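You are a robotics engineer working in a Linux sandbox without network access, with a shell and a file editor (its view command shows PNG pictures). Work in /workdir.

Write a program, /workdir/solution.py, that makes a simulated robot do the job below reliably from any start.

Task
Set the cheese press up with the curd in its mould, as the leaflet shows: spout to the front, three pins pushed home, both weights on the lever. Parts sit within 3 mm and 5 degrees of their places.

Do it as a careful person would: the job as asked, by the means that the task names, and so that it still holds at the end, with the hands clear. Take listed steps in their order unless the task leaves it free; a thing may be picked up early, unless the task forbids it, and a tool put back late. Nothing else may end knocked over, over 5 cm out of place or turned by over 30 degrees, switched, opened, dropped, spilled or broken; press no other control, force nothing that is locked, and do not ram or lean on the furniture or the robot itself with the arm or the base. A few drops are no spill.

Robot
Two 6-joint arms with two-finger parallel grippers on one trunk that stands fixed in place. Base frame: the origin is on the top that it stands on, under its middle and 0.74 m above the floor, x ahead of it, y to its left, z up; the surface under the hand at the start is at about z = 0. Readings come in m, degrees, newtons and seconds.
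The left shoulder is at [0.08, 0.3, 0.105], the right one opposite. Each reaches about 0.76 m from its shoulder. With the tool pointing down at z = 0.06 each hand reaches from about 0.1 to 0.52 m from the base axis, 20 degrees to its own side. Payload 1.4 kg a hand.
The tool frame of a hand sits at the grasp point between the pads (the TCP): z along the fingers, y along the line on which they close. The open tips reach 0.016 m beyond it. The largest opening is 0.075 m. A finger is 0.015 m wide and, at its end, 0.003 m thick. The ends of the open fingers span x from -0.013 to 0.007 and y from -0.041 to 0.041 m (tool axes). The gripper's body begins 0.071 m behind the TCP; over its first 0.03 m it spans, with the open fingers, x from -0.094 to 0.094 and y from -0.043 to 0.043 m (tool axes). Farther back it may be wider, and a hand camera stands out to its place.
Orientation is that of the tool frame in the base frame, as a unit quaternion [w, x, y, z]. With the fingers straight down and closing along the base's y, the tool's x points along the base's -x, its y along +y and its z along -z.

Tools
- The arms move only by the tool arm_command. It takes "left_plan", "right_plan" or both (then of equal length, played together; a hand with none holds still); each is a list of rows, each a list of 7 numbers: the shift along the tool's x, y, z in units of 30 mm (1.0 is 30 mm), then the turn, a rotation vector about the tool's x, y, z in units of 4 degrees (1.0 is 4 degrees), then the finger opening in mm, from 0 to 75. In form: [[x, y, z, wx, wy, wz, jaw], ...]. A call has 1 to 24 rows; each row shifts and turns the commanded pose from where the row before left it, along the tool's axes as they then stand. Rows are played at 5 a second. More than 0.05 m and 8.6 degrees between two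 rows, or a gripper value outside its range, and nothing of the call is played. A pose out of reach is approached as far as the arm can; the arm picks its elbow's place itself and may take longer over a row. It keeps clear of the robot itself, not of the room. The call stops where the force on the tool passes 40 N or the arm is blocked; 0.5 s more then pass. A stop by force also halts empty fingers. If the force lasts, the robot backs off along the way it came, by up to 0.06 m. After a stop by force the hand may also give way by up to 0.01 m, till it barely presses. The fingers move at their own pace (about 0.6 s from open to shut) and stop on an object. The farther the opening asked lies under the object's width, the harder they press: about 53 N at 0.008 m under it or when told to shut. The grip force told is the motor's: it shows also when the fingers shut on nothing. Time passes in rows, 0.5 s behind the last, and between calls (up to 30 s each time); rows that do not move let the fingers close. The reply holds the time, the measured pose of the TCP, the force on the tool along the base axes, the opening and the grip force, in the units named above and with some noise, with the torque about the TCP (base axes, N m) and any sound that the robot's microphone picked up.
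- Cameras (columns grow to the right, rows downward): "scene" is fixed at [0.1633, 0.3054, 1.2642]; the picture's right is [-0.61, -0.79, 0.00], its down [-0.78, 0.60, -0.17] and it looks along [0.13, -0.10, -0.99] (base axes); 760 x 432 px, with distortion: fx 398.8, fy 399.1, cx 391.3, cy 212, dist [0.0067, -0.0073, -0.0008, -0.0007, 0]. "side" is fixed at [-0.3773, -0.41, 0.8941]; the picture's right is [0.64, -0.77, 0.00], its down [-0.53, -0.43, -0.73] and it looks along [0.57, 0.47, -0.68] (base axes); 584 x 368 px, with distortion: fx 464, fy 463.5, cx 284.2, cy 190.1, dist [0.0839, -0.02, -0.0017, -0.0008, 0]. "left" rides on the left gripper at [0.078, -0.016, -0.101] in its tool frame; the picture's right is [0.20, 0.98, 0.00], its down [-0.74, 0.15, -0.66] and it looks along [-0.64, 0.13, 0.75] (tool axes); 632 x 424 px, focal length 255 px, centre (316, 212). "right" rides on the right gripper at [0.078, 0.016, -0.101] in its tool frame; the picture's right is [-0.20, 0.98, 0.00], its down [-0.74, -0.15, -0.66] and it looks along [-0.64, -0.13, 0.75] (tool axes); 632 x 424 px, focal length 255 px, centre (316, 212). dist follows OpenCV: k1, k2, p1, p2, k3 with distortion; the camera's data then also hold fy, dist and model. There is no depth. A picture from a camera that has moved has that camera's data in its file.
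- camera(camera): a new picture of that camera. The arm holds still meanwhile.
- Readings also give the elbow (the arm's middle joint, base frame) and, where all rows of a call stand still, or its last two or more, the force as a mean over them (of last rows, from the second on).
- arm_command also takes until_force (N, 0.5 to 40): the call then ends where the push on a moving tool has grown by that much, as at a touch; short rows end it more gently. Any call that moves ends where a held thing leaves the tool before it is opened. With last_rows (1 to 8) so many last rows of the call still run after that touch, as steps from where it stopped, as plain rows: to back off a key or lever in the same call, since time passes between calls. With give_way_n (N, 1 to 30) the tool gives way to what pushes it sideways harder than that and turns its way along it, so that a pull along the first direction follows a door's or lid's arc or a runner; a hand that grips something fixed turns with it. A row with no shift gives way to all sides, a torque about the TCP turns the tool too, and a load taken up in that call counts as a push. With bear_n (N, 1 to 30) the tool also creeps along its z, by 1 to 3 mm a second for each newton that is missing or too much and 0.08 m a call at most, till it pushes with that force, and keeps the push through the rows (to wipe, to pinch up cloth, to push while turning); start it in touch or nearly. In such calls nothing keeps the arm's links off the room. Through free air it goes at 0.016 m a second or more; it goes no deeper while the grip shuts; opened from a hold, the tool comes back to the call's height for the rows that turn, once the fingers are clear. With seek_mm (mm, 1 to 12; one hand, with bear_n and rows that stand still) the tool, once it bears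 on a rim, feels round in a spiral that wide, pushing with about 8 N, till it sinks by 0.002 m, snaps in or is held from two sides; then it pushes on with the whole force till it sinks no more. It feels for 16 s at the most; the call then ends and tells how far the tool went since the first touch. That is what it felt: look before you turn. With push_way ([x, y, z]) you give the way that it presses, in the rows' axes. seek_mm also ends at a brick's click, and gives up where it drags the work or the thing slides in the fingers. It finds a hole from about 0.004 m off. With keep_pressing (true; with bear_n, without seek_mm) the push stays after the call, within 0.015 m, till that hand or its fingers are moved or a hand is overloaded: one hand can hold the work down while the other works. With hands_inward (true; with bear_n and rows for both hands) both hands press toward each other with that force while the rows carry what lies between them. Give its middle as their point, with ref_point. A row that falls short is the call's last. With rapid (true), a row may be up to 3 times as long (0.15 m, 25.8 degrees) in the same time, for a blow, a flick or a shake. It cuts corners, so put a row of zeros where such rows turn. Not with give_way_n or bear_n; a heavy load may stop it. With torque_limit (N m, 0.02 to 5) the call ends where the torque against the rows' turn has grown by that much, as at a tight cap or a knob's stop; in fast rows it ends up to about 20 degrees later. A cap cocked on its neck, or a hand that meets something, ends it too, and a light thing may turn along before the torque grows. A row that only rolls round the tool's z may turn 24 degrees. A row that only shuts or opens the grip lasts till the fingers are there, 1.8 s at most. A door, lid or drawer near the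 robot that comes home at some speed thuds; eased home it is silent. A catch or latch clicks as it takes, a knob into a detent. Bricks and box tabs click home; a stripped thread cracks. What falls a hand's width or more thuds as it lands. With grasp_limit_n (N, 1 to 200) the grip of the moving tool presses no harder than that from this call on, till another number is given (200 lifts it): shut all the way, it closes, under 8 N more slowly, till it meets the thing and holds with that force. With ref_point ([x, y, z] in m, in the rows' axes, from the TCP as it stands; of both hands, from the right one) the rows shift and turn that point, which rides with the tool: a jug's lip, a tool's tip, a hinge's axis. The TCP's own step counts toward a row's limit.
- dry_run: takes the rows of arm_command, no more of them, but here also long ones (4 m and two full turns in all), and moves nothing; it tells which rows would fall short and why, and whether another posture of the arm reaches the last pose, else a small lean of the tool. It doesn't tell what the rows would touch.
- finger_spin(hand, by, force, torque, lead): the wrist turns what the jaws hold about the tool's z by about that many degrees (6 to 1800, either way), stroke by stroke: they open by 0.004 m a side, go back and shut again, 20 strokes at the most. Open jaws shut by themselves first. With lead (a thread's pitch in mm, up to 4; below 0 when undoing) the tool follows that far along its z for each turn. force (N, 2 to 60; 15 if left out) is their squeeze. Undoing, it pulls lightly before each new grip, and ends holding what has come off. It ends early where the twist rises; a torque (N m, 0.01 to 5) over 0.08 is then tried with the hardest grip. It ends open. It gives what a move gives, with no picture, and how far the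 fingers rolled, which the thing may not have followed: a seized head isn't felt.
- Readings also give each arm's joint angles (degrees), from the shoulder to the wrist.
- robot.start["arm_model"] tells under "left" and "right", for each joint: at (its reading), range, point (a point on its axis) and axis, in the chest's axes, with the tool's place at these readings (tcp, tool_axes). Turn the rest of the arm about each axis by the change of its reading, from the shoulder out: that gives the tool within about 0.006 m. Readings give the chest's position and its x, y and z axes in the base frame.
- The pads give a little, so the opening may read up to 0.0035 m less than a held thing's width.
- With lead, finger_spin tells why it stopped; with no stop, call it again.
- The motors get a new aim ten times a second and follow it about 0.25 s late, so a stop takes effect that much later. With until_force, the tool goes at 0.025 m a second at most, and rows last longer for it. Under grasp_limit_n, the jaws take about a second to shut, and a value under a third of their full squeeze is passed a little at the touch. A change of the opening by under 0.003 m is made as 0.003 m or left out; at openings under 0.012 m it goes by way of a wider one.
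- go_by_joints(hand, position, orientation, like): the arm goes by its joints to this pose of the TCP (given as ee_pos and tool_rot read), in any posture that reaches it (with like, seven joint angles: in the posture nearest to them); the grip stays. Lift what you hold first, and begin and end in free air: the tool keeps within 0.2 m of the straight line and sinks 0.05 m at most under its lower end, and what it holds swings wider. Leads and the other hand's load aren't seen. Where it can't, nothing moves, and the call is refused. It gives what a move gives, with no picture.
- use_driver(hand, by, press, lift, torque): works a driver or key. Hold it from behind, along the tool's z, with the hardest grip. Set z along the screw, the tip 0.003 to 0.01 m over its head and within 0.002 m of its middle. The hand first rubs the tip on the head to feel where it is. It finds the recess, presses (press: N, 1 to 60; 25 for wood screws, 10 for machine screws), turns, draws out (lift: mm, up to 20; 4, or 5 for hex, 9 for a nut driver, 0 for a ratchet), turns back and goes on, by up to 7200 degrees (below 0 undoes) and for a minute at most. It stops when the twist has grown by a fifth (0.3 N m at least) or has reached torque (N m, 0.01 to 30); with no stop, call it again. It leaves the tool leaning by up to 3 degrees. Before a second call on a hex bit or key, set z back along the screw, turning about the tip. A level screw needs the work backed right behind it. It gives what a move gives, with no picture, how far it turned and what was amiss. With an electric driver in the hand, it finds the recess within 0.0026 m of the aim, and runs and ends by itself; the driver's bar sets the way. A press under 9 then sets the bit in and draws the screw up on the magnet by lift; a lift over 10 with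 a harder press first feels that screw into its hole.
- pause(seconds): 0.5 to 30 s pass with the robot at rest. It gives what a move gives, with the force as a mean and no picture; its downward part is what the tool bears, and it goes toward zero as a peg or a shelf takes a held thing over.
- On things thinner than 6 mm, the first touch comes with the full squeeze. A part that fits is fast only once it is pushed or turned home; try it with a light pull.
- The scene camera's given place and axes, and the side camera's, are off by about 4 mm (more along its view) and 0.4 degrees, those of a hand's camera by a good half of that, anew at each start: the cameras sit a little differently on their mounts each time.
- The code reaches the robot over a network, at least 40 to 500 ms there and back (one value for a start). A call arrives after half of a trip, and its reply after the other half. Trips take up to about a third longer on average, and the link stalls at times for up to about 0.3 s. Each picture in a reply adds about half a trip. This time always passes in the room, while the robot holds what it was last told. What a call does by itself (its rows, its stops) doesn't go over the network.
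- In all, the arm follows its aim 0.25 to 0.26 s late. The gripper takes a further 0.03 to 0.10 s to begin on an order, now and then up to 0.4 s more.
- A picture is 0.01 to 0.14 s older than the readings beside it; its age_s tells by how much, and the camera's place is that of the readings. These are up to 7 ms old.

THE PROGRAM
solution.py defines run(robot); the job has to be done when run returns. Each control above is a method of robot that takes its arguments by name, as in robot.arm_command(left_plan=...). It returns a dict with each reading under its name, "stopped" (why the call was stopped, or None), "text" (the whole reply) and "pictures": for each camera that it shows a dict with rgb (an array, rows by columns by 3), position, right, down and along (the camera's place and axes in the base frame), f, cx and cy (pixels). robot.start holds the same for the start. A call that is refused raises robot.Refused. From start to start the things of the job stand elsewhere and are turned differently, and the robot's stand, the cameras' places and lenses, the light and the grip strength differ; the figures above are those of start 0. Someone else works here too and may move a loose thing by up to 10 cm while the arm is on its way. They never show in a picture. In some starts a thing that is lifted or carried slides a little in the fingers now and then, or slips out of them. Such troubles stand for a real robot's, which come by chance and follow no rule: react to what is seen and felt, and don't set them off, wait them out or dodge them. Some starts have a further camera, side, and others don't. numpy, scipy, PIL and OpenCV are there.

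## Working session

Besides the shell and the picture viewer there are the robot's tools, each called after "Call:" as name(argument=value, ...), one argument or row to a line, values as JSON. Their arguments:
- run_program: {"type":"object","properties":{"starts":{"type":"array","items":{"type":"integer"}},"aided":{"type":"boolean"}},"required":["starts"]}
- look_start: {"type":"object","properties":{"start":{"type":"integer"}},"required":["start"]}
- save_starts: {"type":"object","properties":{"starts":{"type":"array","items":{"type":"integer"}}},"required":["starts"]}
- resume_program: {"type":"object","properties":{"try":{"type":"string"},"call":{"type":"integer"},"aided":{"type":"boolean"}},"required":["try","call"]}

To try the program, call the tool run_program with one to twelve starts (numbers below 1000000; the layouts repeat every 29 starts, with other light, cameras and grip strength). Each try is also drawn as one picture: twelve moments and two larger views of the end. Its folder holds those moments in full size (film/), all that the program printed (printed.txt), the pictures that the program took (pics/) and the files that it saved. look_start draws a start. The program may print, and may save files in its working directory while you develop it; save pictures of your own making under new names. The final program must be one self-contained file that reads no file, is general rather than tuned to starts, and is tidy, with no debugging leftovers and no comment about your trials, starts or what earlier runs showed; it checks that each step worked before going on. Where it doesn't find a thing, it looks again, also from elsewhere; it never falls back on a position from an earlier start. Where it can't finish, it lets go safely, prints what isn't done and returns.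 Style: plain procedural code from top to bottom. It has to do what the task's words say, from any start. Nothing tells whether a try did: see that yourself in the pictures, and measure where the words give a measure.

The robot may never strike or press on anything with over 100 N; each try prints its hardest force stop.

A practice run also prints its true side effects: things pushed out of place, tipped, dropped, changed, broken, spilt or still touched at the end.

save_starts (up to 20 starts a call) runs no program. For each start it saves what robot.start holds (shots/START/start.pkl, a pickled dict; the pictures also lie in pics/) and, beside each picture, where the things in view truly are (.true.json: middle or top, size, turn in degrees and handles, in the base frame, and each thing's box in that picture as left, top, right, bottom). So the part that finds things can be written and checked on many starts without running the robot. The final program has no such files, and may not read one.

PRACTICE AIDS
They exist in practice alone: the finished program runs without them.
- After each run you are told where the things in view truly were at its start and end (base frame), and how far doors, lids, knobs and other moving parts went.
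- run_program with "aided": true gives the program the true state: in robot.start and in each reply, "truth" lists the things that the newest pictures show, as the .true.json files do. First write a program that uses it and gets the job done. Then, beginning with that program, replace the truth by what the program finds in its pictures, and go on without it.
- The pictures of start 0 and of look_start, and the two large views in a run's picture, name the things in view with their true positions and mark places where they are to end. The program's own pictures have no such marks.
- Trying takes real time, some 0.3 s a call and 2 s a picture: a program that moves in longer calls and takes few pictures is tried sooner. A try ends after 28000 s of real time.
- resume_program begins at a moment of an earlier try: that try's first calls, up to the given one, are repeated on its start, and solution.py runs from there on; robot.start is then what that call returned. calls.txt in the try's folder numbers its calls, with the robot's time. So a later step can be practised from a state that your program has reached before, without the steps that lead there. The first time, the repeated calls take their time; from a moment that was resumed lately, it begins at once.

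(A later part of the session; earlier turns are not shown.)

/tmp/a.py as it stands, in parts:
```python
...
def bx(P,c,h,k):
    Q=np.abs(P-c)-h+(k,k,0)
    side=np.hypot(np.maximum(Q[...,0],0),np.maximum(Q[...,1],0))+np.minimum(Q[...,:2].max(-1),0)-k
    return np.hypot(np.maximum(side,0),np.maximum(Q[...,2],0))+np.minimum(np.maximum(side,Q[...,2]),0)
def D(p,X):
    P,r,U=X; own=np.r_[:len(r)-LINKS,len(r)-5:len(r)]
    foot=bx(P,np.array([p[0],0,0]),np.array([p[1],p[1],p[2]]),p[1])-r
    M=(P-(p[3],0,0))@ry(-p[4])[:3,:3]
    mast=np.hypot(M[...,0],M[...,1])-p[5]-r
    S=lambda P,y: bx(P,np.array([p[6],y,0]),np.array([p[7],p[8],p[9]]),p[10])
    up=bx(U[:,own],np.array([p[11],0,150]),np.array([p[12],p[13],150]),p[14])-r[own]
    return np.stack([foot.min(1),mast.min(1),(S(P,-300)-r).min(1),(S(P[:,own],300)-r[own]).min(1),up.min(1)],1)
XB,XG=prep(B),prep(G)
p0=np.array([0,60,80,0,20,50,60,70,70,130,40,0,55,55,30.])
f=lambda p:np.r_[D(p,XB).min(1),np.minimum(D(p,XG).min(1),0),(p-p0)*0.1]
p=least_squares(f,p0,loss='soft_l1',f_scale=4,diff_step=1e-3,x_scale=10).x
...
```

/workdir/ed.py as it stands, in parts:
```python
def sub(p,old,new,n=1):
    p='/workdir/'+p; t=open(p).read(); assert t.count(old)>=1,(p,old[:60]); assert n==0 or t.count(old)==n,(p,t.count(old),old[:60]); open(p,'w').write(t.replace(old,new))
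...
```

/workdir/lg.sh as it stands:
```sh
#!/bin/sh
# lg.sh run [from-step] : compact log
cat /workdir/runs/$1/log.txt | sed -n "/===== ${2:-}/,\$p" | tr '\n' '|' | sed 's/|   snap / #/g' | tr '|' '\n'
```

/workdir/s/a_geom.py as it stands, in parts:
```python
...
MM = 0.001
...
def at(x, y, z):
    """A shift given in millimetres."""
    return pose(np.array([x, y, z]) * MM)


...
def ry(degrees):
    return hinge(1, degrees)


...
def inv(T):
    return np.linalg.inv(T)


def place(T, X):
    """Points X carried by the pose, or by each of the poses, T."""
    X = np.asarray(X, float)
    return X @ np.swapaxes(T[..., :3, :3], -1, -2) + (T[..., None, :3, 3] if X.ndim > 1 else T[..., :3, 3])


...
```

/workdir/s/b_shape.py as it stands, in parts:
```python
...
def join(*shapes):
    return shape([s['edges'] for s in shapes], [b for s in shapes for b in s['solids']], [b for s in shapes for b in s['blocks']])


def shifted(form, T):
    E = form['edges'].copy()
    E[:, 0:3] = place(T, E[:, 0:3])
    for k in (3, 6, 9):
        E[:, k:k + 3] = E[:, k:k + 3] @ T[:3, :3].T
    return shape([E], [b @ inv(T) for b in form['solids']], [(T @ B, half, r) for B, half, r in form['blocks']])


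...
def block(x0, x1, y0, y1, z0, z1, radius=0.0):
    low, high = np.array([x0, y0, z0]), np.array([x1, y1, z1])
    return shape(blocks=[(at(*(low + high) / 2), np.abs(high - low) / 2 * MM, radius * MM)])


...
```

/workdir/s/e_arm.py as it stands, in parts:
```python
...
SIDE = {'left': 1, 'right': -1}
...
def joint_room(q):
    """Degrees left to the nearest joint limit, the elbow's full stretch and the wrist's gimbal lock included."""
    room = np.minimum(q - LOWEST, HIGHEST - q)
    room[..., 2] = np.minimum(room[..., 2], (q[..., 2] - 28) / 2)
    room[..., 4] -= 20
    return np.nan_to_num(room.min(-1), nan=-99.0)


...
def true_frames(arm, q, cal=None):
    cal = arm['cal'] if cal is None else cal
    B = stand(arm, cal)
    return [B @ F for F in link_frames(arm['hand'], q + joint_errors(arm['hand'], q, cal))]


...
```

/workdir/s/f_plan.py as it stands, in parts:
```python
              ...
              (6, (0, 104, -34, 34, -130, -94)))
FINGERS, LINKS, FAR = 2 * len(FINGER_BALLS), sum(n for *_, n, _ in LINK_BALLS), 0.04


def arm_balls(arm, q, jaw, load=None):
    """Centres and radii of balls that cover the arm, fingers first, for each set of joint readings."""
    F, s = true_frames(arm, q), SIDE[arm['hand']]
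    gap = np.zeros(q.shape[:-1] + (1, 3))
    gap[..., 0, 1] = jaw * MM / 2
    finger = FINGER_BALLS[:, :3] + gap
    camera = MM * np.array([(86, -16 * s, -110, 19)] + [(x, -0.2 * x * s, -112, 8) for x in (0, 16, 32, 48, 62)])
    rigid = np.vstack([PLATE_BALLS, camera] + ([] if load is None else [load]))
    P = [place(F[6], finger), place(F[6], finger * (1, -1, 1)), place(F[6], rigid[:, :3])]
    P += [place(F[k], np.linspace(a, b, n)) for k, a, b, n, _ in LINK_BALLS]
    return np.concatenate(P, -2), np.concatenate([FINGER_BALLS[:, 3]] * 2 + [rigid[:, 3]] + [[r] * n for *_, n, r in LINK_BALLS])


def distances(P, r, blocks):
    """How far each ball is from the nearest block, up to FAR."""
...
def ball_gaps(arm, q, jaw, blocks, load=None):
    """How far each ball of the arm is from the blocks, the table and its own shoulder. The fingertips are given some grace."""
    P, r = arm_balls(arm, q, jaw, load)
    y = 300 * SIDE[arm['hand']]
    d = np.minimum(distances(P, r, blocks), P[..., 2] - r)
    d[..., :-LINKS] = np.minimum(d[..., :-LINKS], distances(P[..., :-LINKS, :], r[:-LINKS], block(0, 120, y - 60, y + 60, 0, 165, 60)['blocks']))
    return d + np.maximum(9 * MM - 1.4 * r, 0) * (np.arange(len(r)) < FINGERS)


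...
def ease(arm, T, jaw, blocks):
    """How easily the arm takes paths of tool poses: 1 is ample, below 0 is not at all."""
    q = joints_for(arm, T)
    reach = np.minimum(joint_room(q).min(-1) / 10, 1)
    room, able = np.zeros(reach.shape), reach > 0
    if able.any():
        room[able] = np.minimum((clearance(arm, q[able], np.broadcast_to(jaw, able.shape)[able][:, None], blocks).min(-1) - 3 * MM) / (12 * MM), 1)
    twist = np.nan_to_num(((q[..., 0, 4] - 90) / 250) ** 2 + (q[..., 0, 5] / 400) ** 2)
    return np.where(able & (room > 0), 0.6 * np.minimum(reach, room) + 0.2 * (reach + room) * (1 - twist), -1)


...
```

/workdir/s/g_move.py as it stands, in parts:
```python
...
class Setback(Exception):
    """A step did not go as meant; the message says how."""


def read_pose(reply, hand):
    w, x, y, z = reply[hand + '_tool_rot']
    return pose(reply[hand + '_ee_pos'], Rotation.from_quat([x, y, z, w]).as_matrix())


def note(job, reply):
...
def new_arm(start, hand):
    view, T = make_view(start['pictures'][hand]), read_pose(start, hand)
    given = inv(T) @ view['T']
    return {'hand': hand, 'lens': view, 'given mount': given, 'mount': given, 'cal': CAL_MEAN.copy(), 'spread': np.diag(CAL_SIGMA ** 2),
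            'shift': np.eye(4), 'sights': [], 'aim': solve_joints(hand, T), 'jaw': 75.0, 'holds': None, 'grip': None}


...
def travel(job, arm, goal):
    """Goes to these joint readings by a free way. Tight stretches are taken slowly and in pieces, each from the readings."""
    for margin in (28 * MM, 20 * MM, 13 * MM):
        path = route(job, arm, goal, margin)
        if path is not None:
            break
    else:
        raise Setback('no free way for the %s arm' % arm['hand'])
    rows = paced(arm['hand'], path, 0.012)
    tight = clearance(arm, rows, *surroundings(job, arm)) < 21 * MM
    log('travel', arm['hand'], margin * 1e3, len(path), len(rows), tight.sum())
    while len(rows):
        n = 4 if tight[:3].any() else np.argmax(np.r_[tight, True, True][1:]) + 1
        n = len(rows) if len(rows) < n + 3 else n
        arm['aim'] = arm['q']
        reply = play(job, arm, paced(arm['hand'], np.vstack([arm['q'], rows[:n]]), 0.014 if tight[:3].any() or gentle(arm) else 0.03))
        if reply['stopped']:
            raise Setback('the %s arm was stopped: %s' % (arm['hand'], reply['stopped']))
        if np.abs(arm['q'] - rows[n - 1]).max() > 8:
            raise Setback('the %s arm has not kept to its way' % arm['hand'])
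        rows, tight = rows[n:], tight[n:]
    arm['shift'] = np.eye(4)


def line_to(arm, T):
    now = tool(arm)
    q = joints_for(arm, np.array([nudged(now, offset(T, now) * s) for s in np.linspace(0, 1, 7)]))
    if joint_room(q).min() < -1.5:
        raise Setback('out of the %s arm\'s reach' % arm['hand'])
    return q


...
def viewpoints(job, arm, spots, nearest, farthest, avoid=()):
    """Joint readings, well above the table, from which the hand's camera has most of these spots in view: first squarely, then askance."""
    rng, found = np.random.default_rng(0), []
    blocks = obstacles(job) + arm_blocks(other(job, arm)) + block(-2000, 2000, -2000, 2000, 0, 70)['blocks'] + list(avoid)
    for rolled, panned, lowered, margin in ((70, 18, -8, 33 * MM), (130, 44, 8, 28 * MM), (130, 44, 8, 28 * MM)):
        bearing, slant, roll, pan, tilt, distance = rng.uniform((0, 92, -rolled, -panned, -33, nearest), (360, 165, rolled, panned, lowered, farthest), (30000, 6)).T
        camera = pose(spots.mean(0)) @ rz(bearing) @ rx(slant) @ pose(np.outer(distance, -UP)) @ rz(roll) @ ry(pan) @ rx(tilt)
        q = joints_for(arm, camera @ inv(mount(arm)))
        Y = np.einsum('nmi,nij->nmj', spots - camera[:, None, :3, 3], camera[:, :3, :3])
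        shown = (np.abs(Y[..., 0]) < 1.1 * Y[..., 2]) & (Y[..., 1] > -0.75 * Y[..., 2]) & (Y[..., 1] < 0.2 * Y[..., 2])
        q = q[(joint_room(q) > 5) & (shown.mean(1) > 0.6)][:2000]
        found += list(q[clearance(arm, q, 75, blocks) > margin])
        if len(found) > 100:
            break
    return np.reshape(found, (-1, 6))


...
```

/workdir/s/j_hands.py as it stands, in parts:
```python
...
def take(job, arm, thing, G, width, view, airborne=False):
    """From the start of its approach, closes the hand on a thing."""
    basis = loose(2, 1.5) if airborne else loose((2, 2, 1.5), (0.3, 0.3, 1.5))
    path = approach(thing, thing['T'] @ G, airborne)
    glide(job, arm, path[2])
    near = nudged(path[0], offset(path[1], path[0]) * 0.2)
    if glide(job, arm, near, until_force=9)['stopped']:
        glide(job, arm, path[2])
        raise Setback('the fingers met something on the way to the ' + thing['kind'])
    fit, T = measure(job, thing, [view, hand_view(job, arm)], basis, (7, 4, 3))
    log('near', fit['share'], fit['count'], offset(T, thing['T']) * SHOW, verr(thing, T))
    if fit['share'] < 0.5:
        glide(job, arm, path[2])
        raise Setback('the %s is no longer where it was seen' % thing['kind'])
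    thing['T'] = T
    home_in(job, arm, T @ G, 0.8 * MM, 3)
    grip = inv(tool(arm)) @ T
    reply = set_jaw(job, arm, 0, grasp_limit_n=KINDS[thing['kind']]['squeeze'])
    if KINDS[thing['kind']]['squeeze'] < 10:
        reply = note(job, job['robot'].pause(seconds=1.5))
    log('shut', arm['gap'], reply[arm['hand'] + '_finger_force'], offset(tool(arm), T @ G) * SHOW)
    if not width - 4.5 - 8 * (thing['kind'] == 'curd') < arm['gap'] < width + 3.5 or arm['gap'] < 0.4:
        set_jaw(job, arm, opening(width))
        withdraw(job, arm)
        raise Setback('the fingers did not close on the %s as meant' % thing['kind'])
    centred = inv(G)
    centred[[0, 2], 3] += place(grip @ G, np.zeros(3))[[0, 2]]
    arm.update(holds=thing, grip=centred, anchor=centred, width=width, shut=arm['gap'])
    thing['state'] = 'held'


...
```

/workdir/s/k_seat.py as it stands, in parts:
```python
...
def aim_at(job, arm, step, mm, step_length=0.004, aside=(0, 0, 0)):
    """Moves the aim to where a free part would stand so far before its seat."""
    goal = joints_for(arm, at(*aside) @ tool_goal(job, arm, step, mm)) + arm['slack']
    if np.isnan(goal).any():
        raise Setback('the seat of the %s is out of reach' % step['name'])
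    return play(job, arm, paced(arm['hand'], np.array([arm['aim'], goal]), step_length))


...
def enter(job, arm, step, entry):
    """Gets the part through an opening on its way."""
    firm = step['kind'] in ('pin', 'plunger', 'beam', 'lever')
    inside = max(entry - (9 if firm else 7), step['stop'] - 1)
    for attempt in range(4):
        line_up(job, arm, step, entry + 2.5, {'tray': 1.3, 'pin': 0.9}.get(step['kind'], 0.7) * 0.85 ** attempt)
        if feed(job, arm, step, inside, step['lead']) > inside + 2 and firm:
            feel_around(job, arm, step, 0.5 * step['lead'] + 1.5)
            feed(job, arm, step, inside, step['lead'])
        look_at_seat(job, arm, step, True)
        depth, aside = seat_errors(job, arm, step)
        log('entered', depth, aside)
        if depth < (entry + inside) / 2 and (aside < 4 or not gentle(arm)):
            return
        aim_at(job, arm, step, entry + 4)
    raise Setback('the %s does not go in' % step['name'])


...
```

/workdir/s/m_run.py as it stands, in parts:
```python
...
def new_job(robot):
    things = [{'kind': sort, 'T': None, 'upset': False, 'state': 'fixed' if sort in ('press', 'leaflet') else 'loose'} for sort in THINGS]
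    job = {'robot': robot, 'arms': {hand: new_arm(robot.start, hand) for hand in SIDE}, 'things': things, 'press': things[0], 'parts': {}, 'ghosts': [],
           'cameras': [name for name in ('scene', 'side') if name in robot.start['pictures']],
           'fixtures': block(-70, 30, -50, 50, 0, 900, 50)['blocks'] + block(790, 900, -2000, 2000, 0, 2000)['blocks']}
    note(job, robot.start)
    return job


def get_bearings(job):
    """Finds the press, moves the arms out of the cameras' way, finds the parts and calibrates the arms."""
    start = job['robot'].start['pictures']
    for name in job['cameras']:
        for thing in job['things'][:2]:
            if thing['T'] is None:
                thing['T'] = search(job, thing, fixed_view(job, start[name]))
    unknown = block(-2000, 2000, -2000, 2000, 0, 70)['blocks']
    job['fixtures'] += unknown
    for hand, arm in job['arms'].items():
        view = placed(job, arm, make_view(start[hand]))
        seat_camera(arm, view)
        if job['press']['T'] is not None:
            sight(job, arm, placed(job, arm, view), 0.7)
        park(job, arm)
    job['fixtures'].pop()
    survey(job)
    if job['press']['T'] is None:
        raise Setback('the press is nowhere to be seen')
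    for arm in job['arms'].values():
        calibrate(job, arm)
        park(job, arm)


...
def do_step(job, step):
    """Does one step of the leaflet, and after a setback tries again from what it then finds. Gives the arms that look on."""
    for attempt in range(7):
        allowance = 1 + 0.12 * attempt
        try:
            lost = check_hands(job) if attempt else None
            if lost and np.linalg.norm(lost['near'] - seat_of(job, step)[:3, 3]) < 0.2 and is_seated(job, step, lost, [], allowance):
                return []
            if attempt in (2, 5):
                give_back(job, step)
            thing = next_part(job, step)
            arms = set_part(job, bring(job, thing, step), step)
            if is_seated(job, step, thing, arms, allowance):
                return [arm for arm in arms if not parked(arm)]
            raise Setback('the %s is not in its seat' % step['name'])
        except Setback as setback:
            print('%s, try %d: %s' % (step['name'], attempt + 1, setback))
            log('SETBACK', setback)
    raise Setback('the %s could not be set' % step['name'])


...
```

```bash
cd /workdir; export OMP_NUM_THREADS=1; python3 - <<'E'
s=open('/tmp/a.py').read()
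s=s.replace("up=bx(U[:,own],np.array([p[11],0,150]),np.array([p[12],p[13],150]),p[14])-r[own]","W=U[:,own]-(p[11],0,0); W[...,2]-=np.clip(W[...,2],p[13],264); up=np.linalg.norm(W,axis=2)-p[12]-r[own]")
s=s.replace("np.array([p[7],p[8],p[9]]),p[10])","np.array([p[7],p[7],p[9]]),p[7])").replace("(S(P,-300)-r).min(1)","(S(P,-300)-r).min(1)-p[14]").replace("0,55,55,30.])","0,55,0,20.])")
exec(s)
E
```

```text
[  0.74  45.63  97.34  51.61  23.55  18.29  49.36  90.11  70.   102.68  40.   -13.24  53.09 -17.14  -2.46]
0 165 [-13.52  -4.05   0.81   4.57  11.54]
1 144 [-11.93  -4.72   0.55   8.73  14.69]
2 21 [-22.94  -7.69   7.44  19.23  25.59]
3 89 [-19.61  -6.98   1.12   7.43  26.11]
4 58 [-8.35 -2.51  0.29  2.64 14.75]
[-14.09  -8.14  -4.69   0.93   8.34]
[[ 90.98 101.21   4.86 273.58 213.54]
 [ 66.01  80.41 296.18 -31.54 -11.93]]
```

```bash
cd /workdir; export OMP_NUM_THREADS=1; cat ed.py; cat > /tmp/e.py <<'E'
from ed import *
sub('s/f_plan.py','''    """How far each ball of the arm is from the blocks, the table and its own shoulder. The fingertips are given some grace."""
    P, r = arm_balls(arm, q, jaw, load)
    y = 300 * SIDE[arm['hand']]
    d = np.minimum(distances(P, r, blocks), P[..., 2] - r)
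    d[..., :-LINKS] = np.minimum(d[..., :-LINKS], distances(P[..., :-LINKS, :], r[:-LINKS], block(0, 120, y - 60, y + 60, 0, 165, 60)['blocks']))
''','''    """How far each ball of the arm is from the blocks, the table and the robot itself. The fingertips are given some grace."""
    P, r = arm_balls(arm, q, jaw, load)
    y, hand = 300 * SIDE[arm['hand']], np.r_[:len(r) - LINKS, len(r) - 5:len(r)]
    d = np.minimum(distances(P, r, blocks + TRUNK + shoulder_blocks(-y, 400)), P[..., 2] - r)
    upper = place(inv(true_frames(arm, q)[1]), P[..., hand, :]) + (13 * MM, 0, 0)
    upper[..., 2] -= np.clip(upper[..., 2], 0, 0.264)
    own = np.minimum(distances(P[..., hand, :], r[hand], shoulder_blocks(y, 165)), np.linalg.norm(upper, axis=-1) - 50 * MM - r[hand])
    d[..., hand] = np.minimum(d[..., hand], own)
''')
sub('s/f_plan.py','''def arm_balls(''','''def shoulder_blocks(y, height):
    return join(block(-37, 135, y - 86, y + 86, 0, 103, 86), block(0, 120, y - 60, y + 60, 0, height, 60))['blocks']


def arm_balls(''')
sub('s/f_plan.py','''FINGERS, LINKS, FAR''','''TRUNK = join(block(-46, 46, -46, 46, 0, 97, 46), shifted(block(-20, 20, -20, 20, 60, 900, 20), at(52, 0, 0) @ ry(-23.5)))['blocks']
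FINGERS, LINKS, FAR''')
sub('s/f_plan.py','''    """How easily the arm takes paths of tool poses: 1 is ample, below 0 is not at all."""''','''    """How easily the arm takes paths of tool poses: 1 is ample, below 0 is not at all. Postures in which it has failed count less."""''')
sub('s/f_plan.py','''    return np.where(able & (room > 0), 0.6 * np.minimum(reach, room) + 0.2 * (reach + room) * (1 - twist), -1)''',
'''    trust = np.prod([1 - 0.75 * np.exp(-(np.abs(np.nan_to_num(q) - failed).max(-1).min(-1) / 22) ** 2) for failed in arm['failures']], 0)
    return np.where(able & (room > 0), trust * (0.6 * np.minimum(reach, room) + 0.2 * (reach + room) * (1 - twist)), -1)''')
sub('s/g_move.py',"'sights': [], 'aim'","'sights': [], 'failures': [], 'aim'")
sub('s/g_move.py','''    """A step did not go as meant; the message says how."""
''','''    """A step did not go as meant; the message says how."""


def failure(arm, message, q=None):
    """A setback that has to do with the arm's posture, which is then avoided for the rest of the step."""
    arm['failures'].append(arm['q'] if q is None else q)
    return Setback(message)
''')
sub('s/g_move.py',"(28 * MM, 20 * MM, 13 * MM)","(28 * MM, 20 * MM, 13 * MM, 8 * MM)")
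sub('s/g_move.py',"raise Setback('no free way for the %s arm' % arm['hand'])","raise failure(arm, 'no free way for the %s arm' % arm['hand'], goal)")
sub('s/g_move.py',"raise Setback('the %s arm was stopped: %s' % (arm['hand'], reply['stopped']))","raise failure(arm, 'the %s arm was stopped: %s' % (arm['hand'], reply['stopped']), goal)")
sub('s/g_move.py',"raise Setback('the %s arm has not kept to its way' % arm['hand'])","raise failure(arm, 'the %s arm has not kept to its way' % arm['hand'], goal)")
sub('s/g_move.py',"raise Setback('out of the %s arm\\'s reach' % arm['hand'])","raise failure(arm, 'out of the %s arm\\'s reach' % arm['hand'])")
sub('s/g_move.py',"q = q[(joint_room(q) > 5) & (shown.mean(1) > 0.6)][:2000]","q = q[(joint_room(q) > 5) & (shown.mean(1) > 0.6) & np.all([np.abs(q - failed).max(1) > 15 for failed in arm['failures']], 0)][:2000]")
sub('s/j_hands.py',"raise Setback('the fingers met something on the way to the ' + thing['kind'])","raise failure(arm, 'the fingers were stopped on the way to the ' + thing['kind'])")
sub('s/j_hands.py',"raise Setback('the fingers did not close on the %s as meant' % thing['kind'])","raise failure(arm, 'the fingers did not close on the %s as meant' % thing['kind'])")
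sub('s/k_seat.py',"raise Setback('the seat of the %s is out of reach' % step['name'])","raise failure(arm, 'the seat of the %s is out of reach' % step['name'])")
sub('s/k_seat.py',"raise Setback('the %s does not go in' % step['name'])","raise failure(arm, 'the %s does not go in' % step['name'])")
sub('s/m_run.py',"block(-70, 30, -50, 50, 0, 900, 50)['blocks'] + ","")
sub('s/m_run.py',"    for attempt in range(7):\n        allowance = 1 + 0.12 * attempt","    for arm in job['arms'].values():\n        arm['failures'].clear()\n    for attempt in range(9):\n        allowance = 1 + 0.05 * attempt")
E
PYTHONPATH=. python3 /tmp/e.py; sed -n 1,60p s/a_geom.py | grep -n "def place" -A6; ./lg.sh 031_start1 tray | cut -c1-170 | tail -22
```

```text
def sub(p,old,new,n=1):
    p='/workdir/'+p; t=open(p).read(); assert t.count(old)>=1,(p,old[:60]); assert n==0 or t.count(old)==n,(p,t.count(old),old[:60]); open(p,'w').write(t.replace(old,new))
def func(p,name,new):
    import re
    p='/workdir/'+p; t=open(p).read(); a=t.index('def '+name+'('); m=re.search(r'\n\n\n(?=\S)|\n\n*\Z',t[a:]); open(p,'w').write(t[:a]+new.strip('\n')+t[a+m.start():])
withdraw 295 [12.5 13.0 15.7 26.9]
sight right 0.91 320 3.52 [-0.6 -0.1 -0.0 -0.0 -0.0 0.1]
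sight left 0.71 27 3.97 [0.9 0.1 0.1 0.0 0.0 0.1]
seated lever pin [0.0 0.0 0.0 0.0] 42.05 9.18 E[-24.8 -5.2 53.5 y-9.0] #271
travel left 28.00 2 115 0
view from right 120 2.11
travel right 28.00 6 21 0
sight right 0.83 90 3.56 [-0.4 0.5 -0.4 0.1 0.1 -0.0]
seated lever pin [0.0 0.0 0.0 0.0] 0.91 0.09 E[16.3 -2.3 53.4 y0.0] #272
SETBACK the lever pin is not in its seat
search pin [0.0] 
search pin [22.1] [556.4 153.9 8.0]
travel right 28.00 6 67 0
search pin [0.0] 
search pin [24.7] [552.2 -31.2 8.0]
search pin [62.1] [339.8 -37.3 30.0]
SETBACK no grip on the pin
SETBACK no grip on the pin
SETBACK no grip on the pin
SETBACK no grip on the pin
SETBACK no grip on the pin
SETBACK no grip on the pin
```

```bash
cd /workdir; cat s/h_find.py
```

```text
# ---------------------------------------------------------------- finding things

def colour_maps(view):
    """For each material, how much each pixel looks like it rather than like the table."""
    if 'maps' not in view:
        lab = view['lab']
        red, yellow = lab[..., 1] / (lab[..., 0] + 16), lab[..., 2] / (lab[..., 0] + 16)
        black = likeness(lab, np.array(BLACK))
        table = soft((-0.24 - yellow) / 0.1) * (1 - black)
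        maps = np.array([likeness(lab, np.array(stuff)) * (1 - table) for stuff in range(TABLE)] + [table])
        maps[BLACK] = black * soft((0.1 - red) / 0.06)
        maps[DARK] = np.maximum(soft((45 - lab[..., 0]) / 10) * soft((red - 0.06) / 0.06), 0.7 * black)
        maps[CREAM] *= soft((yellow + 0.01) / 0.07) * soft((0.05 - np.abs(red + 0.03)) / 0.04)
        maps[METAL] = maps[PALE] * soft((0.1 - yellow) / 0.07)
        maps[PALE] *= soft((0.03 - yellow) / 0.07)
        view['maps'] = maps
    return view['maps']


def colour_at(view, stuff, X):
    u, v = np.moveaxis(np.rint(pixels(view, place(inv(view['T']), X))).astype(int), -1, 0)
    inside = (u >= 0) & (u < view['size'][0]) & (v >= 0) & (v < view['size'][1])
    return colour_maps(view)[stuff, v * inside, u * inside] * inside


def outline_merits(view, E, T, blur=1.0):
    """For a shape's edge points at the poses T: which are outline, how far the picture shows the material inside
    and the table outside of them, and points that lie behind the outside."""
    eye = view['T'][:3, 3]
    own_eye = place(inv(T), eye)[..., None, :]
    X, out, outline, _ = contour(E, own_eye)
    gap = out * np.maximum(1.4 * np.linalg.norm(X - own_eye, axis=-1, keepdims=True) / view['f'][0], 1.5 * MM)
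    inner, outer, stuff = place(T, X - gap), place(T, X + (1 + blur) * gap), E[:, 14].astype(int)
    around = colour_at(view, TABLE, place(T, X + out * 18 * MM))
    beside = np.maximum(colour_at(view, TABLE, outer), (0.3 + 0.6 * around) * (1 - colour_at(view, stuff, outer)))
    return outline, colour_at(view, stuff, inner) * beside, eye + 1.4 * (outer - eye)


def outline_score(view, form, T, blockers):
    """How well the picture shows a shape at T, from 0 to 1, and which of its edge points stand out against the table."""
    counted, merit, behind = outline_merits(view, form['edges'], T)
    counted &= ~hidden(view['T'][:3, 3], behind, shifted(form, T)['solids'])
    shown = counted & ~hidden(view['T'][:3, 3], behind, blockers)
    return merit[shown].sum() / max(shown.sum(), 0.45 * counted.sum(), 1), counted


def overlap(sort, T, rival):
    blocks = [(rival['T'] @ B, half, corner) for B, half, corner in KINDS[rival['kind']]['shape']['blocks']]
    return np.mean(distances(place(T, KINDS[sort]['balls'][:, :3]), 0.0, blocks) < -1 * MM) > 0.15


def hiding(job, thing, view):
    """What may hide a thing on the table: the arms and the other things, those on the press with some margin."""
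    high = [planes - (0, 0, 0, 12 * MM) for part in job['parts'].values() if part is not thing for planes in shape_of(job, part)['solids']]
    return view['arms'] + solids(job, thing) + high


def lying(job, thing, view, T):
    """Fits a thing that lies on the table near T to the picture; gives its score and pose."""
    form, blockers = KINDS[thing['kind']]['shape'], solids(job, thing)
    fit = align([view], shifted(form, T), blockers, T[:3, 3], loose((6, 6, 0.5), (0.05, 0.05, 4)), (7, 4, 3))
    T = fit['move'] @ T
    if any(rival is not thing and rival['T'] is not None and rival['state'] != 'held' and overlap(thing['kind'], T, rival) for rival in job['things']):
        return 0.0, T
    if any(sort == thing['kind'] and apart(T, ghost)[0] < 0.02 and T[2, :3] @ ghost[2, :3] > 0.9 for sort, ghost in job['ghosts']):
        return 0.0, T
    return outline_score(view, form, T, hiding(job, thing, view))[0] * (0.4 + 0.6 * fit['share']), T


def drawn_poses(job, thing, rest, view, rng):
    """Random poses of a thing, on the table or the press's base, that put some part of it on a pixel of its colour."""
    K, eye, fixed = KINDS[thing['kind']], view['T'][:3, 3], thing['state'] == 'fixed'
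    inner = rng.choice(place(rest, K['balls'][:, :3]), 400000)
    ground = np.c_[rng.uniform((-0.05, -0.85), (0.78, 0.85), (len(inner), 2)), np.zeros(len(inner))]
    if thing['upset']:
        ground[:, 2] = BASE_TOP * MM * (np.abs(place(inv(job['press']['T']), ground)[:, :2]) < (0.067, 0.14)).all(1)
    X = ground + inner * UP
    keep = np.flatnonzero(colour_at(view, np.bincount(K['shape']['edges'][:, 14].astype(int)).argmax(), X) > 0.4)[:30000]
    keep = keep[~hidden(eye, X[keep], hiding(job, thing, view))]
    keep = rng.choice(keep, 4000 if len(K['turns']) > 4 and rest[2, 2] == 1 else 14000) if len(keep) else keep
    return pose(ground[keep]) @ rz(rng.uniform(-1, 1, len(keep)) * (25 if fixed else 180)) @ pose(-inner[keep] * (1, 1, 0)) @ rest


def best_pose(job, thing, rest, view):
    """The score and pose with which a picture best shows a thing lying this way. The best of many drawn poses are bred for some rounds."""
    form, rng = KINDS[thing['kind']]['shape'], np.random.default_rng(0)
    T = drawn_poses(job, thing, rest, view, rng)
    if not len(T):
        return 0.0, None
    often = sum(outline_score(view, form, drawn, [])[1] * 1.0 for drawn in T[:12]) ** 2
    E = rng.choice(form['edges'], 80, p=often / often.sum())
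    for blur in (3, 2.2, 1.6, 1.2, 0.9, 0.7):
        rated = [outline_merits(view, E, T[i:i + 2000], blur) for i in range(0, len(T), 2000)]
        T = T[np.argsort(np.concatenate([-np.sum(outline * merit, 1) / (outline.sum(1) + 3) for outline, merit, _ in rated]))]
        best = T[np.sort(np.unique(T[:, :2, 3] // 0.03 @ (1, 100), return_index=True)[1])[:24]]
        T = np.repeat(best, 50, 0)
        centre, n = pose(T[:, :3, 3]), len(T)
        turn = rng.normal(size=n) * blur * rng.choice((0.7, 2, 8), n)
        T = np.vstack([best, pose(rng.normal(size=(n, 3)) * (3, 3, 0) * blur * MM * rng.choice((0.5, 1, 3), (n, 1))) @ centre @ rz(turn) @ inv(centre) @ T])
    score, T = max((lying(job, thing, view, T) for T in best[:7]), key=lambda found: found[0])
    return best_turn(job, thing, view, score, T)


def search(job, thing, view):
    """Where the picture shows a thing, or None. One that may have been upset is also sought tipped over."""
    found = []
    for rest in KINDS[thing['kind']]['rests']:
        if rest[2, 2] == 1 or thing['upset']:
            score, T = best_pose(job, thing, rest, view)
            found.append((score - 0.05 * (rest[2, 2] < 1), T))
    score, T = max(found, key=lambda f: f[0])
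    log('search', thing['kind'], np.array([f[0] for f in found]) * 100, T[:3, 3] * 1e3 if score > 0 else '')
    return T if score > {'press': 0.3, 'leaflet': 0.2, 'weight': 0.62}.get(thing['kind'], 0.5) else None


def spout_first(view, T, blockers):
    """A tray's pose on the table, turned to where the picture shows its spout."""
    tried = T @ rz(np.arange(0, 360, 4.0))
    outline, merit, _ = outline_merits(view, SPOUT['edges'], tried)
    X = place(tried, SPOUT['edges'][:, :3]).reshape(-1, 3)
    shown = outline & ~hidden(view['T'][:3, 3], X, blockers + shifted(drum(55, 0, 18, ANY), T)['solids']).reshape(outline.shape)
    scores = (merit * shown).sum(1) / np.maximum(shown.sum(1), 0.4 * outline.sum(1))
    return tried[np.argmax(scores)] if scores.max() > max(0.15, 1.6 * scores[[-1, 0, 1]].max()) else T


def end_for_end(T):
    """The lever's pose with its two ends changed over."""
    return T @ rz(180) if T[2, 2] > 0.5 else T @ at(0, 0, 26) @ rx(180)


def best_turn(job, thing, view, score, T):
    """The tray and the lever look much the same when they are turned round; this tries those turns."""
    if thing['kind'] == 'tray':
        return lying(job, thing, view, spout_first(view, T, []))
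    if thing['kind'] == 'lever':
        return max((score, T), lying(job, thing, view, end_for_end(T)), key=lambda found: found[0])
    return score, T


def fixed_view(job, picture):
    return dict(make_view(picture), arms=[planes for arm in job['arms'].values() for planes in arm_solids(arm)])


def on_table(thing):
    """Whether a thing lies on the table or, after a fall, on the press's base."""
    balls = KINDS[thing['kind']]['balls']
    return bool((place(thing['T'], balls[:, :3])[:, 2] - balls[:, 3]).min() < (0.03 if thing['upset'] else 0.012))


def missing(job):
    return [thing for thing in job['things'] if thing['T'] is None and thing['state'] != 'held']


def survey(job):
    """Checks with the fixed cameras that the loose things are where they were, and looks for those that are not."""
    for name in job['cameras']:
        view = fixed_view(job, job['robot'].camera(camera=name)['pictures'][name])
        for thing in job['things'] * (name == 'scene'):
            if thing['T'] is not None and thing['state'] == 'loose' and on_table(thing):
                balls = place(thing['T'], KINDS[thing['kind']]['balls'][:, :3])
                if not hidden(view['T'][:3, 3], balls, view['arms'] + solids(job, thing)).any() and lying(job, thing, view, thing['T'])[0] < 0.3:
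                    log('gone', thing['kind'])
                    thing['T'] = None
        for thing in missing(job):
            thing['T'] = search(job, thing, view)
        if all(thing['kind'].endswith('stand') for thing in missing(job)):
            break


def look_around(job, thing):
    """Looks for a thing with the hands' cameras, over one stretch of the table after another."""
    for x, y in ((0.15, 0), (0.45, 0), (0.2, 0.25), (0.2, -0.25), (0.5, 0.3), (0.5, -0.3), (0.25, 0.5), (0.25, -0.5)):
        spot = np.array([x, y + job['press']['T'][1, 3], 0])
        arm = job['arms']['left' if spot[1] > 0 else 'right']
        q = viewpoints(job, arm, spot[None], 0.3, 0.42)
        if len(q) and not arm['holds']:
            travel(job, arm, q[np.argmin((true_frames(arm, q)[6] @ mount(arm))[:, 2, 2])])
            thing['T'] = search(job, thing, hand_view(job, arm))
            park(job, arm)
            if thing['T'] is not None:
                return
    raise Setback('the %s is nowhere to be seen' % thing['kind'])


def relocate(job, thing, view):
    """Measures a thing that is about to be taken, and its neighbours, from near by."""
    basis = loose((7, 7, 2), (3, 3, 4) if thing['upset'] else (0.3, 0.3, 4)) if on_table(thing) else loose(2, 2)
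    tried = [thing['T']] + [end_for_end(thing['T'])] * (thing['kind'] == 'lever' and on_table(thing))
    fit, T = max((measure(job, thing, [view], basis, (24, 10, 4, 3), T=T) for T in tried), key=lambda found: found[0]['share'])
    if thing['kind'] == 'tray':
        T = turn_to_spout(job, thing, [view], spout_first(view, T, hiding(job, thing, view)))
    log('found', fit['share'], fit['count'], offset(T, thing['T']) * SHOW, verr(thing, T))
    snap(job, view, [(thing, T)])
    if fit['share'] < 0.6 or fit['count'] < 25:
        job['ghosts'].append((thing['kind'], thing['T']))
        thing['T'] = None
        raise Setback('the %s is not where it was seen' % thing['kind'])
    thing['T'] = T
    for near in job['things']:
        if near is not thing and near['state'] == 'loose' and near['T'] is not None and apart(near['T'], T)[0] < 0.2:
            fit, P = measure(job, near, [view], loose((5, 5, 1), (0.2, 0.2, 3)), (16, 7, 4, 3))
            if fit['share'] > 0.7 and fit['count'] > 40:
                near['T'] = P
```

```bash
cd /workdir; cat lg.sh; grep -n "^def place" -A4 s/a_geom.py; sed -n '/===== tray/,/===== mould/p' runs/031_start1/log.txt | grep -v "^travel\|^sight\|snap\|^feed" | cut -c1-150 | tail -14; grep -n "^onto" runs/031_start1/log.txt | head -8 | cut -c1-140; sed -n '/===== lever$/,/===== first/p' runs/031_start1/log.txt | grep -v "^travel\|^sight\|snap" | cut -c1-150 | head -70
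```

```text
#!/bin/sh
# lg.sh run [from-step] : compact log
cat /workdir/runs/$1/log.txt | sed -n "/===== ${2:-}/,\$p" | tr '\n' '|' | sed 's/|   snap / #/g' | tr '|' '\n'
63:def place(T, X):
64-    """Points X carried by the pose, or by each of the poses, T."""
65-    X = np.asarray(X, float)
66-    return X @ np.swapaxes(T[..., :3, :3], -1, -2) + (T[..., None, :3, 3] if X.ndim > 1 else T[..., :3, 3])
67-
in hand 0.76 472 2.00 [0.5 0.2 -0.0 0.4 -0.0 0.7] E[6.1 -0.2 -0.7 y-10.3]
in hand 0.77 476 2.00 [-0.8 -0.2 0.6 -0.9 -0.0 -0.9] E[6.3 -0.2 -0.4 y-9.6]
line up 12.68 2.17 2.17
in hand 0.77 472 2.00 [0.2 -0.2 -0.3 0.0 0.0 0.1] E[6.2 -0.3 -1.0 y-9.4]
line up 13.19 3.56 3.56
in hand 0.78 475 2.00 [-0.2 0.1 0.4 -0.1 -0.0 -0.1] E[6.2 0.3 -0.7 y-8.9]
line up 10.40 1.15 1.15
in hand 0.79 477 2.00 [-0.0 0.1 -0.0 0.0 -0.0 -0.0] E[6.5 -0.3 -0.9 y-8.9]
entered 3.30 1.18
in hand 0.75 453 2.00 [0.0 -0.1 -0.2 -0.0 -0.0 -0.1] E[6.1 -0.3 -1.1 y-8.8]
release 2.05 2.06
withdraw 0 [-1.1 5.9 16.4 24.9]
seated tray [92.4] 2.02 0.84 E[6.1 -0.7 -0.4 y-8.1]
===== mould
139:onto 0.81 135 [-0.2 -2.2 -0.0 0.0 -0.0 0.0] E[6.2 -0.8 -0.1 y-8.1]
147:onto 0.78 318 [0.0 0.1 -0.3 -0.0 -0.1 8.4] E[6.3 -2.7 -0.4 y0.3]
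155:onto 0.83 343 [0.1 -0.1 -0.1 -0.0 -0.0 0.8] E[6.5 -2.9 -0.5 y1.1]
164:onto 0.86 359 [0.1 -0.1 -0.1 -0.0 -0.1 -0.0] E[6.6 -2.9 -0.6 y1.1]
173:onto 0.83 348 [0.0 0.1 -0.1 -0.0 -0.0 0.2] E[6.6 -2.9 -0.6 y1.3]
182:onto 0.83 352 [-0.0 0.0 0.0 0.0 -0.0 -0.1] E[6.6 -2.9 -0.6 y1.2]
194:onto 0.84 355 [-0.1 0.0 0.1 -0.0 -0.0 -0.0] E[6.4 -2.9 -0.5 y1.2]
205:onto 0.82 345 [-0.1 0.1 0.0 -0.0 -0.0 -0.1] E[6.4 -2.8 -0.5 y1.1]
===== lever
call 504
grip lever right 0.41 True 5.00 [0.0 16.0 22.0]
found 0.99 95 [1.1 1.5 -2.4 0.0 -0.2 0.0] E[7.9 -2.2 -1.5 y0.5]
near 0.60 112 [-0.1 0.6 -0.5 0.0 -0.1 0.0] E[7.8 -1.7 -2.0 y0.5]
shut 13.20 50.10 [-0.8 -0.3 -0.3 -0.1 0.1 -0.3]
in hand 0.79 41 13.20 [0.1 -0.1 -0.8 -0.4 0.2 -0.3] E[7.8 -0.9 -1.3 y0.5]
stop -1.00 0.40 False
in hand 0.90 46 13.20 [-0.0 -0.0 0.2 0.2 0.0 0.0] E[8.3 -3.0 -1.1 y0.0]
withdraw 2 [12.8 13.4 14.5 24.0]
grip lever right 0.41 False 40.00 [0.0 67.9 19.8]
found 0.93 63 [-0.5 0.3 0.2 0.0 0.1 -0.1] E[7.2 -3.0 -0.3 y0.1]
near 0.93 159 [0.3 0.2 -0.4 0.2 -0.0 0.0] E[7.6 -2.9 -0.7 y0.2]
shut 13.20 50.00 [-0.6 1.0 0.2 -0.2 -0.1 -0.1]
in hand 0.98 65 13.20 [-0.2 -0.0 -0.1 -0.1 -0.2 -0.3] E[8.0 -2.9 0.3 y0.2]
in hand 0.97 63 13.20 [0.0 0.0 -0.0 -0.2 -0.1 0.2] E[6.9 -0.4 -0.1 y0.0]
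view from left 120 1.07
in hand 0.96 265 13.20 [1.5 0.1 -1.5 0.5 0.2 -0.0] E[6.4 -2.4 0.5 y-0.2]
in hand 0.97 257 13.20 [-0.5 0.1 0.3 0.1 0.1 -0.1] E[6.4 -2.1 0.7 y-0.2]
line up 35.86 2.09 1.77
in hand 0.96 254 13.20 [-0.3 0.1 0.1 -0.1 0.0 -0.1] E[5.8 -2.7 0.7 y-0.0]
line up 36.46 0.94 0.31
feed 26.46 26.38 2.80 [-2.3 -0.1 1.1 0.2 0.0 0.2] [-0.7 -1.3 -1.3] None
feed 25 25.36 2.90 [-1.7 -0.1 1.9 0.3 -0.1 0.2] [-1.2 0.1 -1.3] None
in hand 0.95 240 13.20 [0.4 -0.1 -0.1 0.2 -0.1 0.2] E[6.2 -1.9 0.8 y-0.1]
entered 26.56 1.78
feed 16.56 17.08 2.04 [-1.5 -0.0 1.1 0.1 0.3 -0.1] [2.5 -0.3 0.4] None
feed 6.56 5.87 2.21 [-1.5 -0.1 1.2 0.3 0.1 0.1] [1.2 -1.1 0.7] None
feed 2 2.50 1.55 [-1.2 -0.1 0.6 0.2 0.1 0.0] [-0.3 -0.5 -1.4] None
in hand 0.93 230 13.20 [-0.0 -0.0 0.2 -0.2 -0.1 0.1] E[6.1 -1.7 0.3 y0.2]
line up -0.55 1.27 0.42
in hand 0.93 228 13.20 [-0.1 0.1 -0.1 0.0 0.0 -0.1] E[5.5 -2.6 0.6 y0.3]
release -0.67 2.86
withdraw 2 [11.9 12.6 13.9 17.7]
withdraw 194 [19.7 22.0 25.9 30.0]
seated lever [108.5] 0.89 0.67 E[6.4 -2.5 0.5 y0.2]
===== lever pin
call 572
grip pin right 0.61 False 30.00 [-32.5 0.0 11.9]
found 0.87 92 [1.7 2.1 -0.9 0.0 -0.1 -0.3] E[8.3 -0.8 -1.2 y-0.2]
near 0.55 114 [-0.1 -0.1 0.1 0.0 -0.1 -0.1] E[8.3 -0.9 -1.1 y-0.3]
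shut 15.20 49.90 [1.1 -0.5 1.1 -0.1 -0.3 -0.0]
in hand 0.78 53 15.20 [-1.0 -0.2 0.2 0.0 0.0 -0.1] E[9.6 -1.7 0.0 y-0.2]
in hand 0.78 52 15.20 [0.6 0.1 -0.6 -0.1 -0.3 0.2] E[8.2 -2.5 -0.4 y-0.4]
view from left 120 1.70
in hand 0.72 117 15.20 [0.4 0.2 -1.7 -0.2 0.7 0.2] E[6.7 -2.4 0.0 y-0.5]
in hand 0.80 132 15.20 [0.2 0.0 -0.3 -0.2 0.2 0.2] E[6.5 -2.1 0.6 y-0.0]
line up 52.77 0.42 0.42
feed 42.77 43.72 0.31 [0.0 0.1 0.3 0.0 0.2 -0.2] [-1.2 -0.3 -2.2] None
feed 41.50 43.24 0.60 [0.1 -0.1 0.1 -0.0 0.6 -0.1] [-1.3 -1.4 -1.2] None
feed 39.76 43.02 0.92 [0.2 -0.2 0.1 -0.0 0.9 -0.1] [-2.6 -1.7 -0.1] None
feed 38.23 42.87 0.90 [0.2 -0.3 0.3 -0.1 1.0 0.1] [-4.0 -1.7 -0.4] None
feed 36.87 42.85 1.25 [0.2 -0.8 0.3 0.0 1.2 0.2] [-3.5 1.9 4.9] None
feed 35.51 42.73 1.62 [0.3 -0.9 0.2 0.0 1.5 0.2] [-5.3 -0.6 2.1] None
feed 34.28 42.60 1.58 [0.3 -1.0 0.5 -0.1 1.7 0.3] [-5.6 -1.2 1.3] None
feed 33.18 42.58 2.28 [0.4 -1.3 0.2 0.0 2.0 0.3] [-6.3 0.2 5.4] None
in hand 0.83 50 15.20 [0.2 0.1 0.2 0.3 0.1 0.5] E[7.4 -2.6 -0.2 y-1.0]
entered 43.78 2.51
feed 33.78 43.34 3.45 [0.5 -0.9 -0.9 0.2 2.2 0.5] [-4.2 0.7 6.1] None
felt 43.34 44.59 2.55 44 [0.9 -1.1 -8.1]
feed 34.59 43.85 4.13 [0.5 -1.7 -1.5 0.2 2.2 0.7] [-2.0 0.9 2.6] None
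in hand 0.86 54 14.90 [0.6 0.1 -0.0 0.1 -0.9 0.2] E[6.7 -3.0 -1.0 y-1.5]
pushed 9 44.53 None
feed 34.53 43.75 4.50 [0.4 -2.2 -2.0 0.4 2.0 0.6] [-4.1 -1.6 0.0] None
feed 26.75 43.17 5.81 [0.8 -2.5 -1.5 -0.1 3.7 0.9] [-8.5 -0.9 2.9] None
felt 43.17 44.40 3.59 44 [-2.3 -2.0 -8.7]
feed 34.40 43.83 4.76 [0.5 -1.9 -2.0 -0.2 2.3 0.8] [-2.6 0.2 3.7] None
feed 26.83 42.92 6.15 [0.8 -2.6 -1.7 0.0 3.8 0.9] [-8.6 -0.6 3.5] None
in hand 0.70 44 14.90 [0.4 -0.0 -0.3 0.0 0.0 0.3] E[6.6 -3.2 -2.0 y-1.3]
pushed 16 44.67 None
```

```bash
cd /workdir; ./lg.sh 031_start1 'lever pin' | grep -n "#" | cut -c1-120 | head -30 | tail -26; ./lg.sh 031_start1 'lever$' | grep "seated lever \[" ; ls runs/031_start1/pics | wc -l; ls runs/031_start1/pics | tail -3; ls runs/031_start1 | grep -v snap
```

```text
6:found 0.87 92 [1.7 2.1 -0.9 0.0 -0.1 -0.3] E[8.3 -0.8 -1.2 y-0.2] #258
9:in hand 0.78 53 15.20 [-1.0 -0.2 0.2 0.0 0.0 -0.1] E[9.6 -1.7 0.0 y-0.2] #259
12:in hand 0.78 52 15.20 [0.6 0.1 -0.6 -0.1 -0.3 0.2] E[8.2 -2.5 -0.4 y-0.4] #260
17:in hand 0.72 117 15.20 [0.4 0.2 -1.7 -0.2 0.7 0.2] E[6.7 -2.4 0.0 y-0.5] #261 #262
20:in hand 0.80 132 15.20 [0.2 0.0 -0.3 -0.2 0.2 0.2] E[6.5 -2.1 0.6 y-0.0] #263 #264
32:in hand 0.83 50 15.20 [0.2 0.1 0.2 0.3 0.1 0.5] E[7.4 -2.6 -0.2 y-1.0] #265
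39:in hand 0.86 54 14.90 [0.6 0.1 -0.0 0.1 -0.9 0.2] E[6.7 -3.0 -1.0 y-1.5] #266
48:in hand 0.70 44 14.90 [0.4 -0.0 -0.3 0.0 0.0 0.3] E[6.6 -3.2 -2.0 y-1.3] #267
59:in hand 0.81 56 14.90 [1.4 0.1 -0.3 -0.2 -4.5 -0.2] E[6.3 -2.6 -0.7 y-1.0] #268
72:in hand 0.83 58 14.90 [1.1 -0.5 2.3 -0.5 -9.5 -0.7] E[8.4 -2.5 -0.6 y-0.4] #269
76:in hand 0.80 57 14.90 [0.0 -0.1 0.0 -0.1 -0.1 -0.0] E[8.0 -2.8 -0.7 y-0.0] #270
85:seated lever pin [0.0 0.0 0.0 0.0] 42.05 9.18 E[-24.8 -5.2 53.5 y-9.0] #271
90:seated lever pin [0.0 0.0 0.0 0.0] 0.91 0.09 E[16.3 -2.3 53.4 y0.0] #272
seated lever [108.5] 0.89 0.67 E[6.4 -2.5 0.5 y0.2] #256 #257
480
764_scene.png
766_scene.json
766_scene.png
calls.txt
film
film.png
job_beam.pkl
job_curd.pkl
job_follower.pkl
job_left_pin.pkl
job_lever.pkl
job_lever_pin.pkl
job_mould.pkl
job_plunger.pkl
job_right_pin.pkl
job_tray.pkl
k.pkl
log.txt
pics
printed.txt
route.pkl
solution.py
```

```bash
cd /workdir; export OMP_NUM_THREADS=1; python3 vs.py v/a.png 031_start1 420 3 256 257 263 264 265 272
```

```text
(no output)
```

View /workdir/v/a.png

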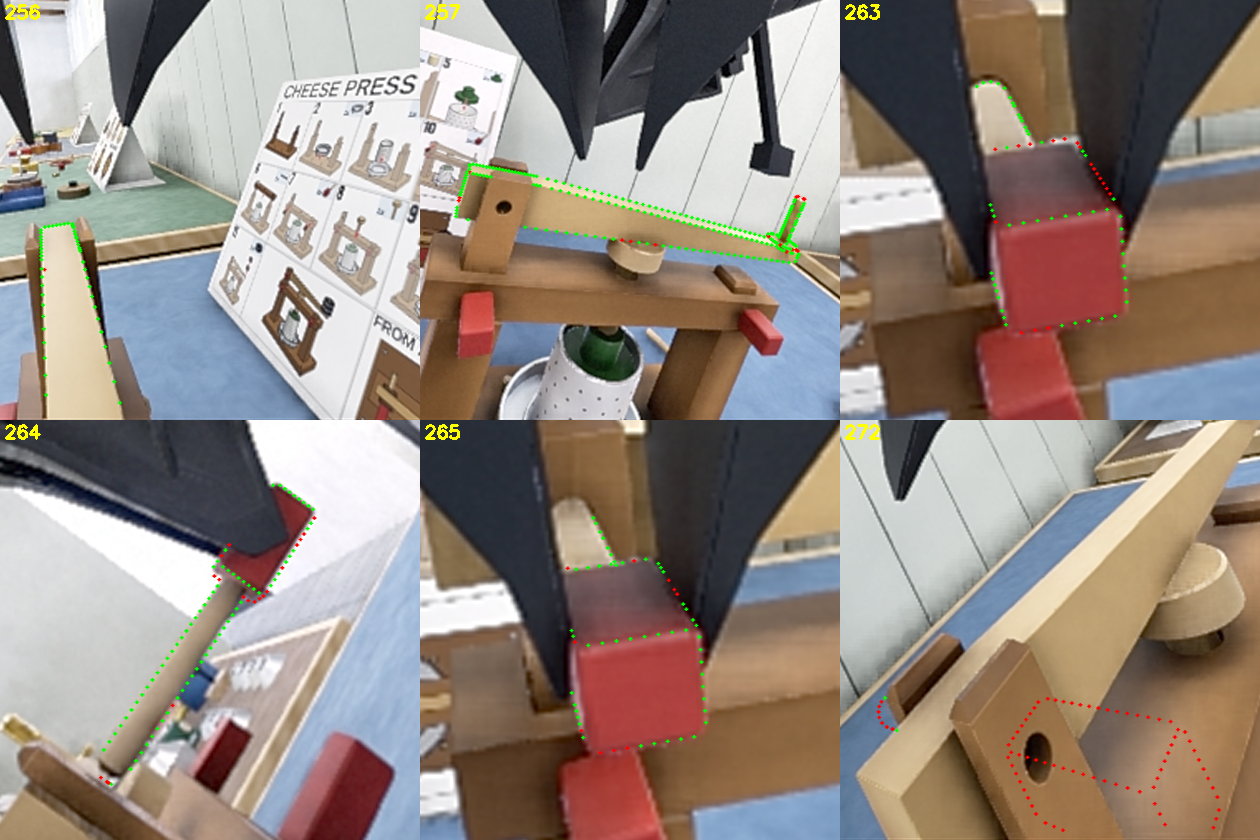

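```bash
cd /workdir; export OMP_NUM_THREADS=1; cat vs.py; python3 vs.py v/a.png 031_start1 620 2 260b 262b
```

```text
# view snaps: python3 vs.py out run scale cols n1 n2 ...  (crops round the fitted thing)
exec(open('dev.py').read())
def load_snap(run,n):
    d,items,others=pickle.load(open(glob.glob(f'/workdir/runs/{run}/snap{n:03d}.pkl')[0],'rb'))
    d['lab']=cv2.cvtColor(cv2.GaussianBlur(d['rgb'].astype(np.float32)/255,(0,0),0.6),cv2.COLOR_RGB2Lab); d.setdefault('arms',d.get('fingers')); d['size']=d['rgb'].shape[1::-1]; return d,items,others
def tile(v,items,others,size=420,pad=25,flip=True,bare=False):
    forms=[shifted(KINDS[k]['shape'],T) for k,T in items]; bl=[p for k,T in others for p in shifted(KINDS[k]['shape'],T)['solids']]
    Y=place(inv(v['T']),np.vstack([f['edges'][:,:3] for f in forms])); uv=pixels(v,Y[Y[:,2]>0.02]); H,W=v['rgb'].shape[:2]
    uv=np.clip(uv,0,(W,H)); c=(uv.max(0)+uv.min(0))/2; r=max(min((uv.max(0)-uv.min(0)).max()/2+pad,H/2),20); c=np.clip(c,r,np.array([W,H])-r); s=size/(2*r)
    M=np.array([[s,0,(r-c[0])*s],[0,s,(r-c[1])*s]]); im=cv2.warpAffine((255*(v['rgb'][...,::-1]/255.)**0.7).astype(np.uint8),M,(size,size),flags=cv2.INTER_CUBIC)
    for f in forms if not bare else ():
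        pr=probe(v,v['T'],f,bl+v['arms'],3)
        if pr is None: continue
        w,p=nearest_edges(pr,np.zeros(len(pr['X'])),1.0); good=(abs(w)<1)&(p>0.15)
        for q,g in zip(pr['uv'],good): cv2.circle(im,tuple(((q*s+M[:,2])*16).astype(int)),20,(0,255,0) if g else (0,0,255),-1,cv2.LINE_AA,4)
    return im[::-1,::-1].copy() if flip and not v['dist'].any() else im
def sheet(out,ims,cols):
    while len(ims)%cols: ims.append(np.zeros_like(ims[0]))
    cv2.imwrite(out,np.vstack([np.hstack(ims[i:i+cols]) for i in range(0,len(ims),cols)]))
if __name__=='__main__':
    out,run,size,cols=sys.argv[1],sys.argv[2],int(sys.argv[3]),int(sys.argv[4]); ims=[]
    for n in sys.argv[5:]:
        im=tile(*load_snap(run,int(n.strip('b'))),size,bare='b' in n); cv2.putText(im,n,(4,18),0,0.6,(0,255,255),2); ims.append(im)
    sheet(out,ims,cols)
```

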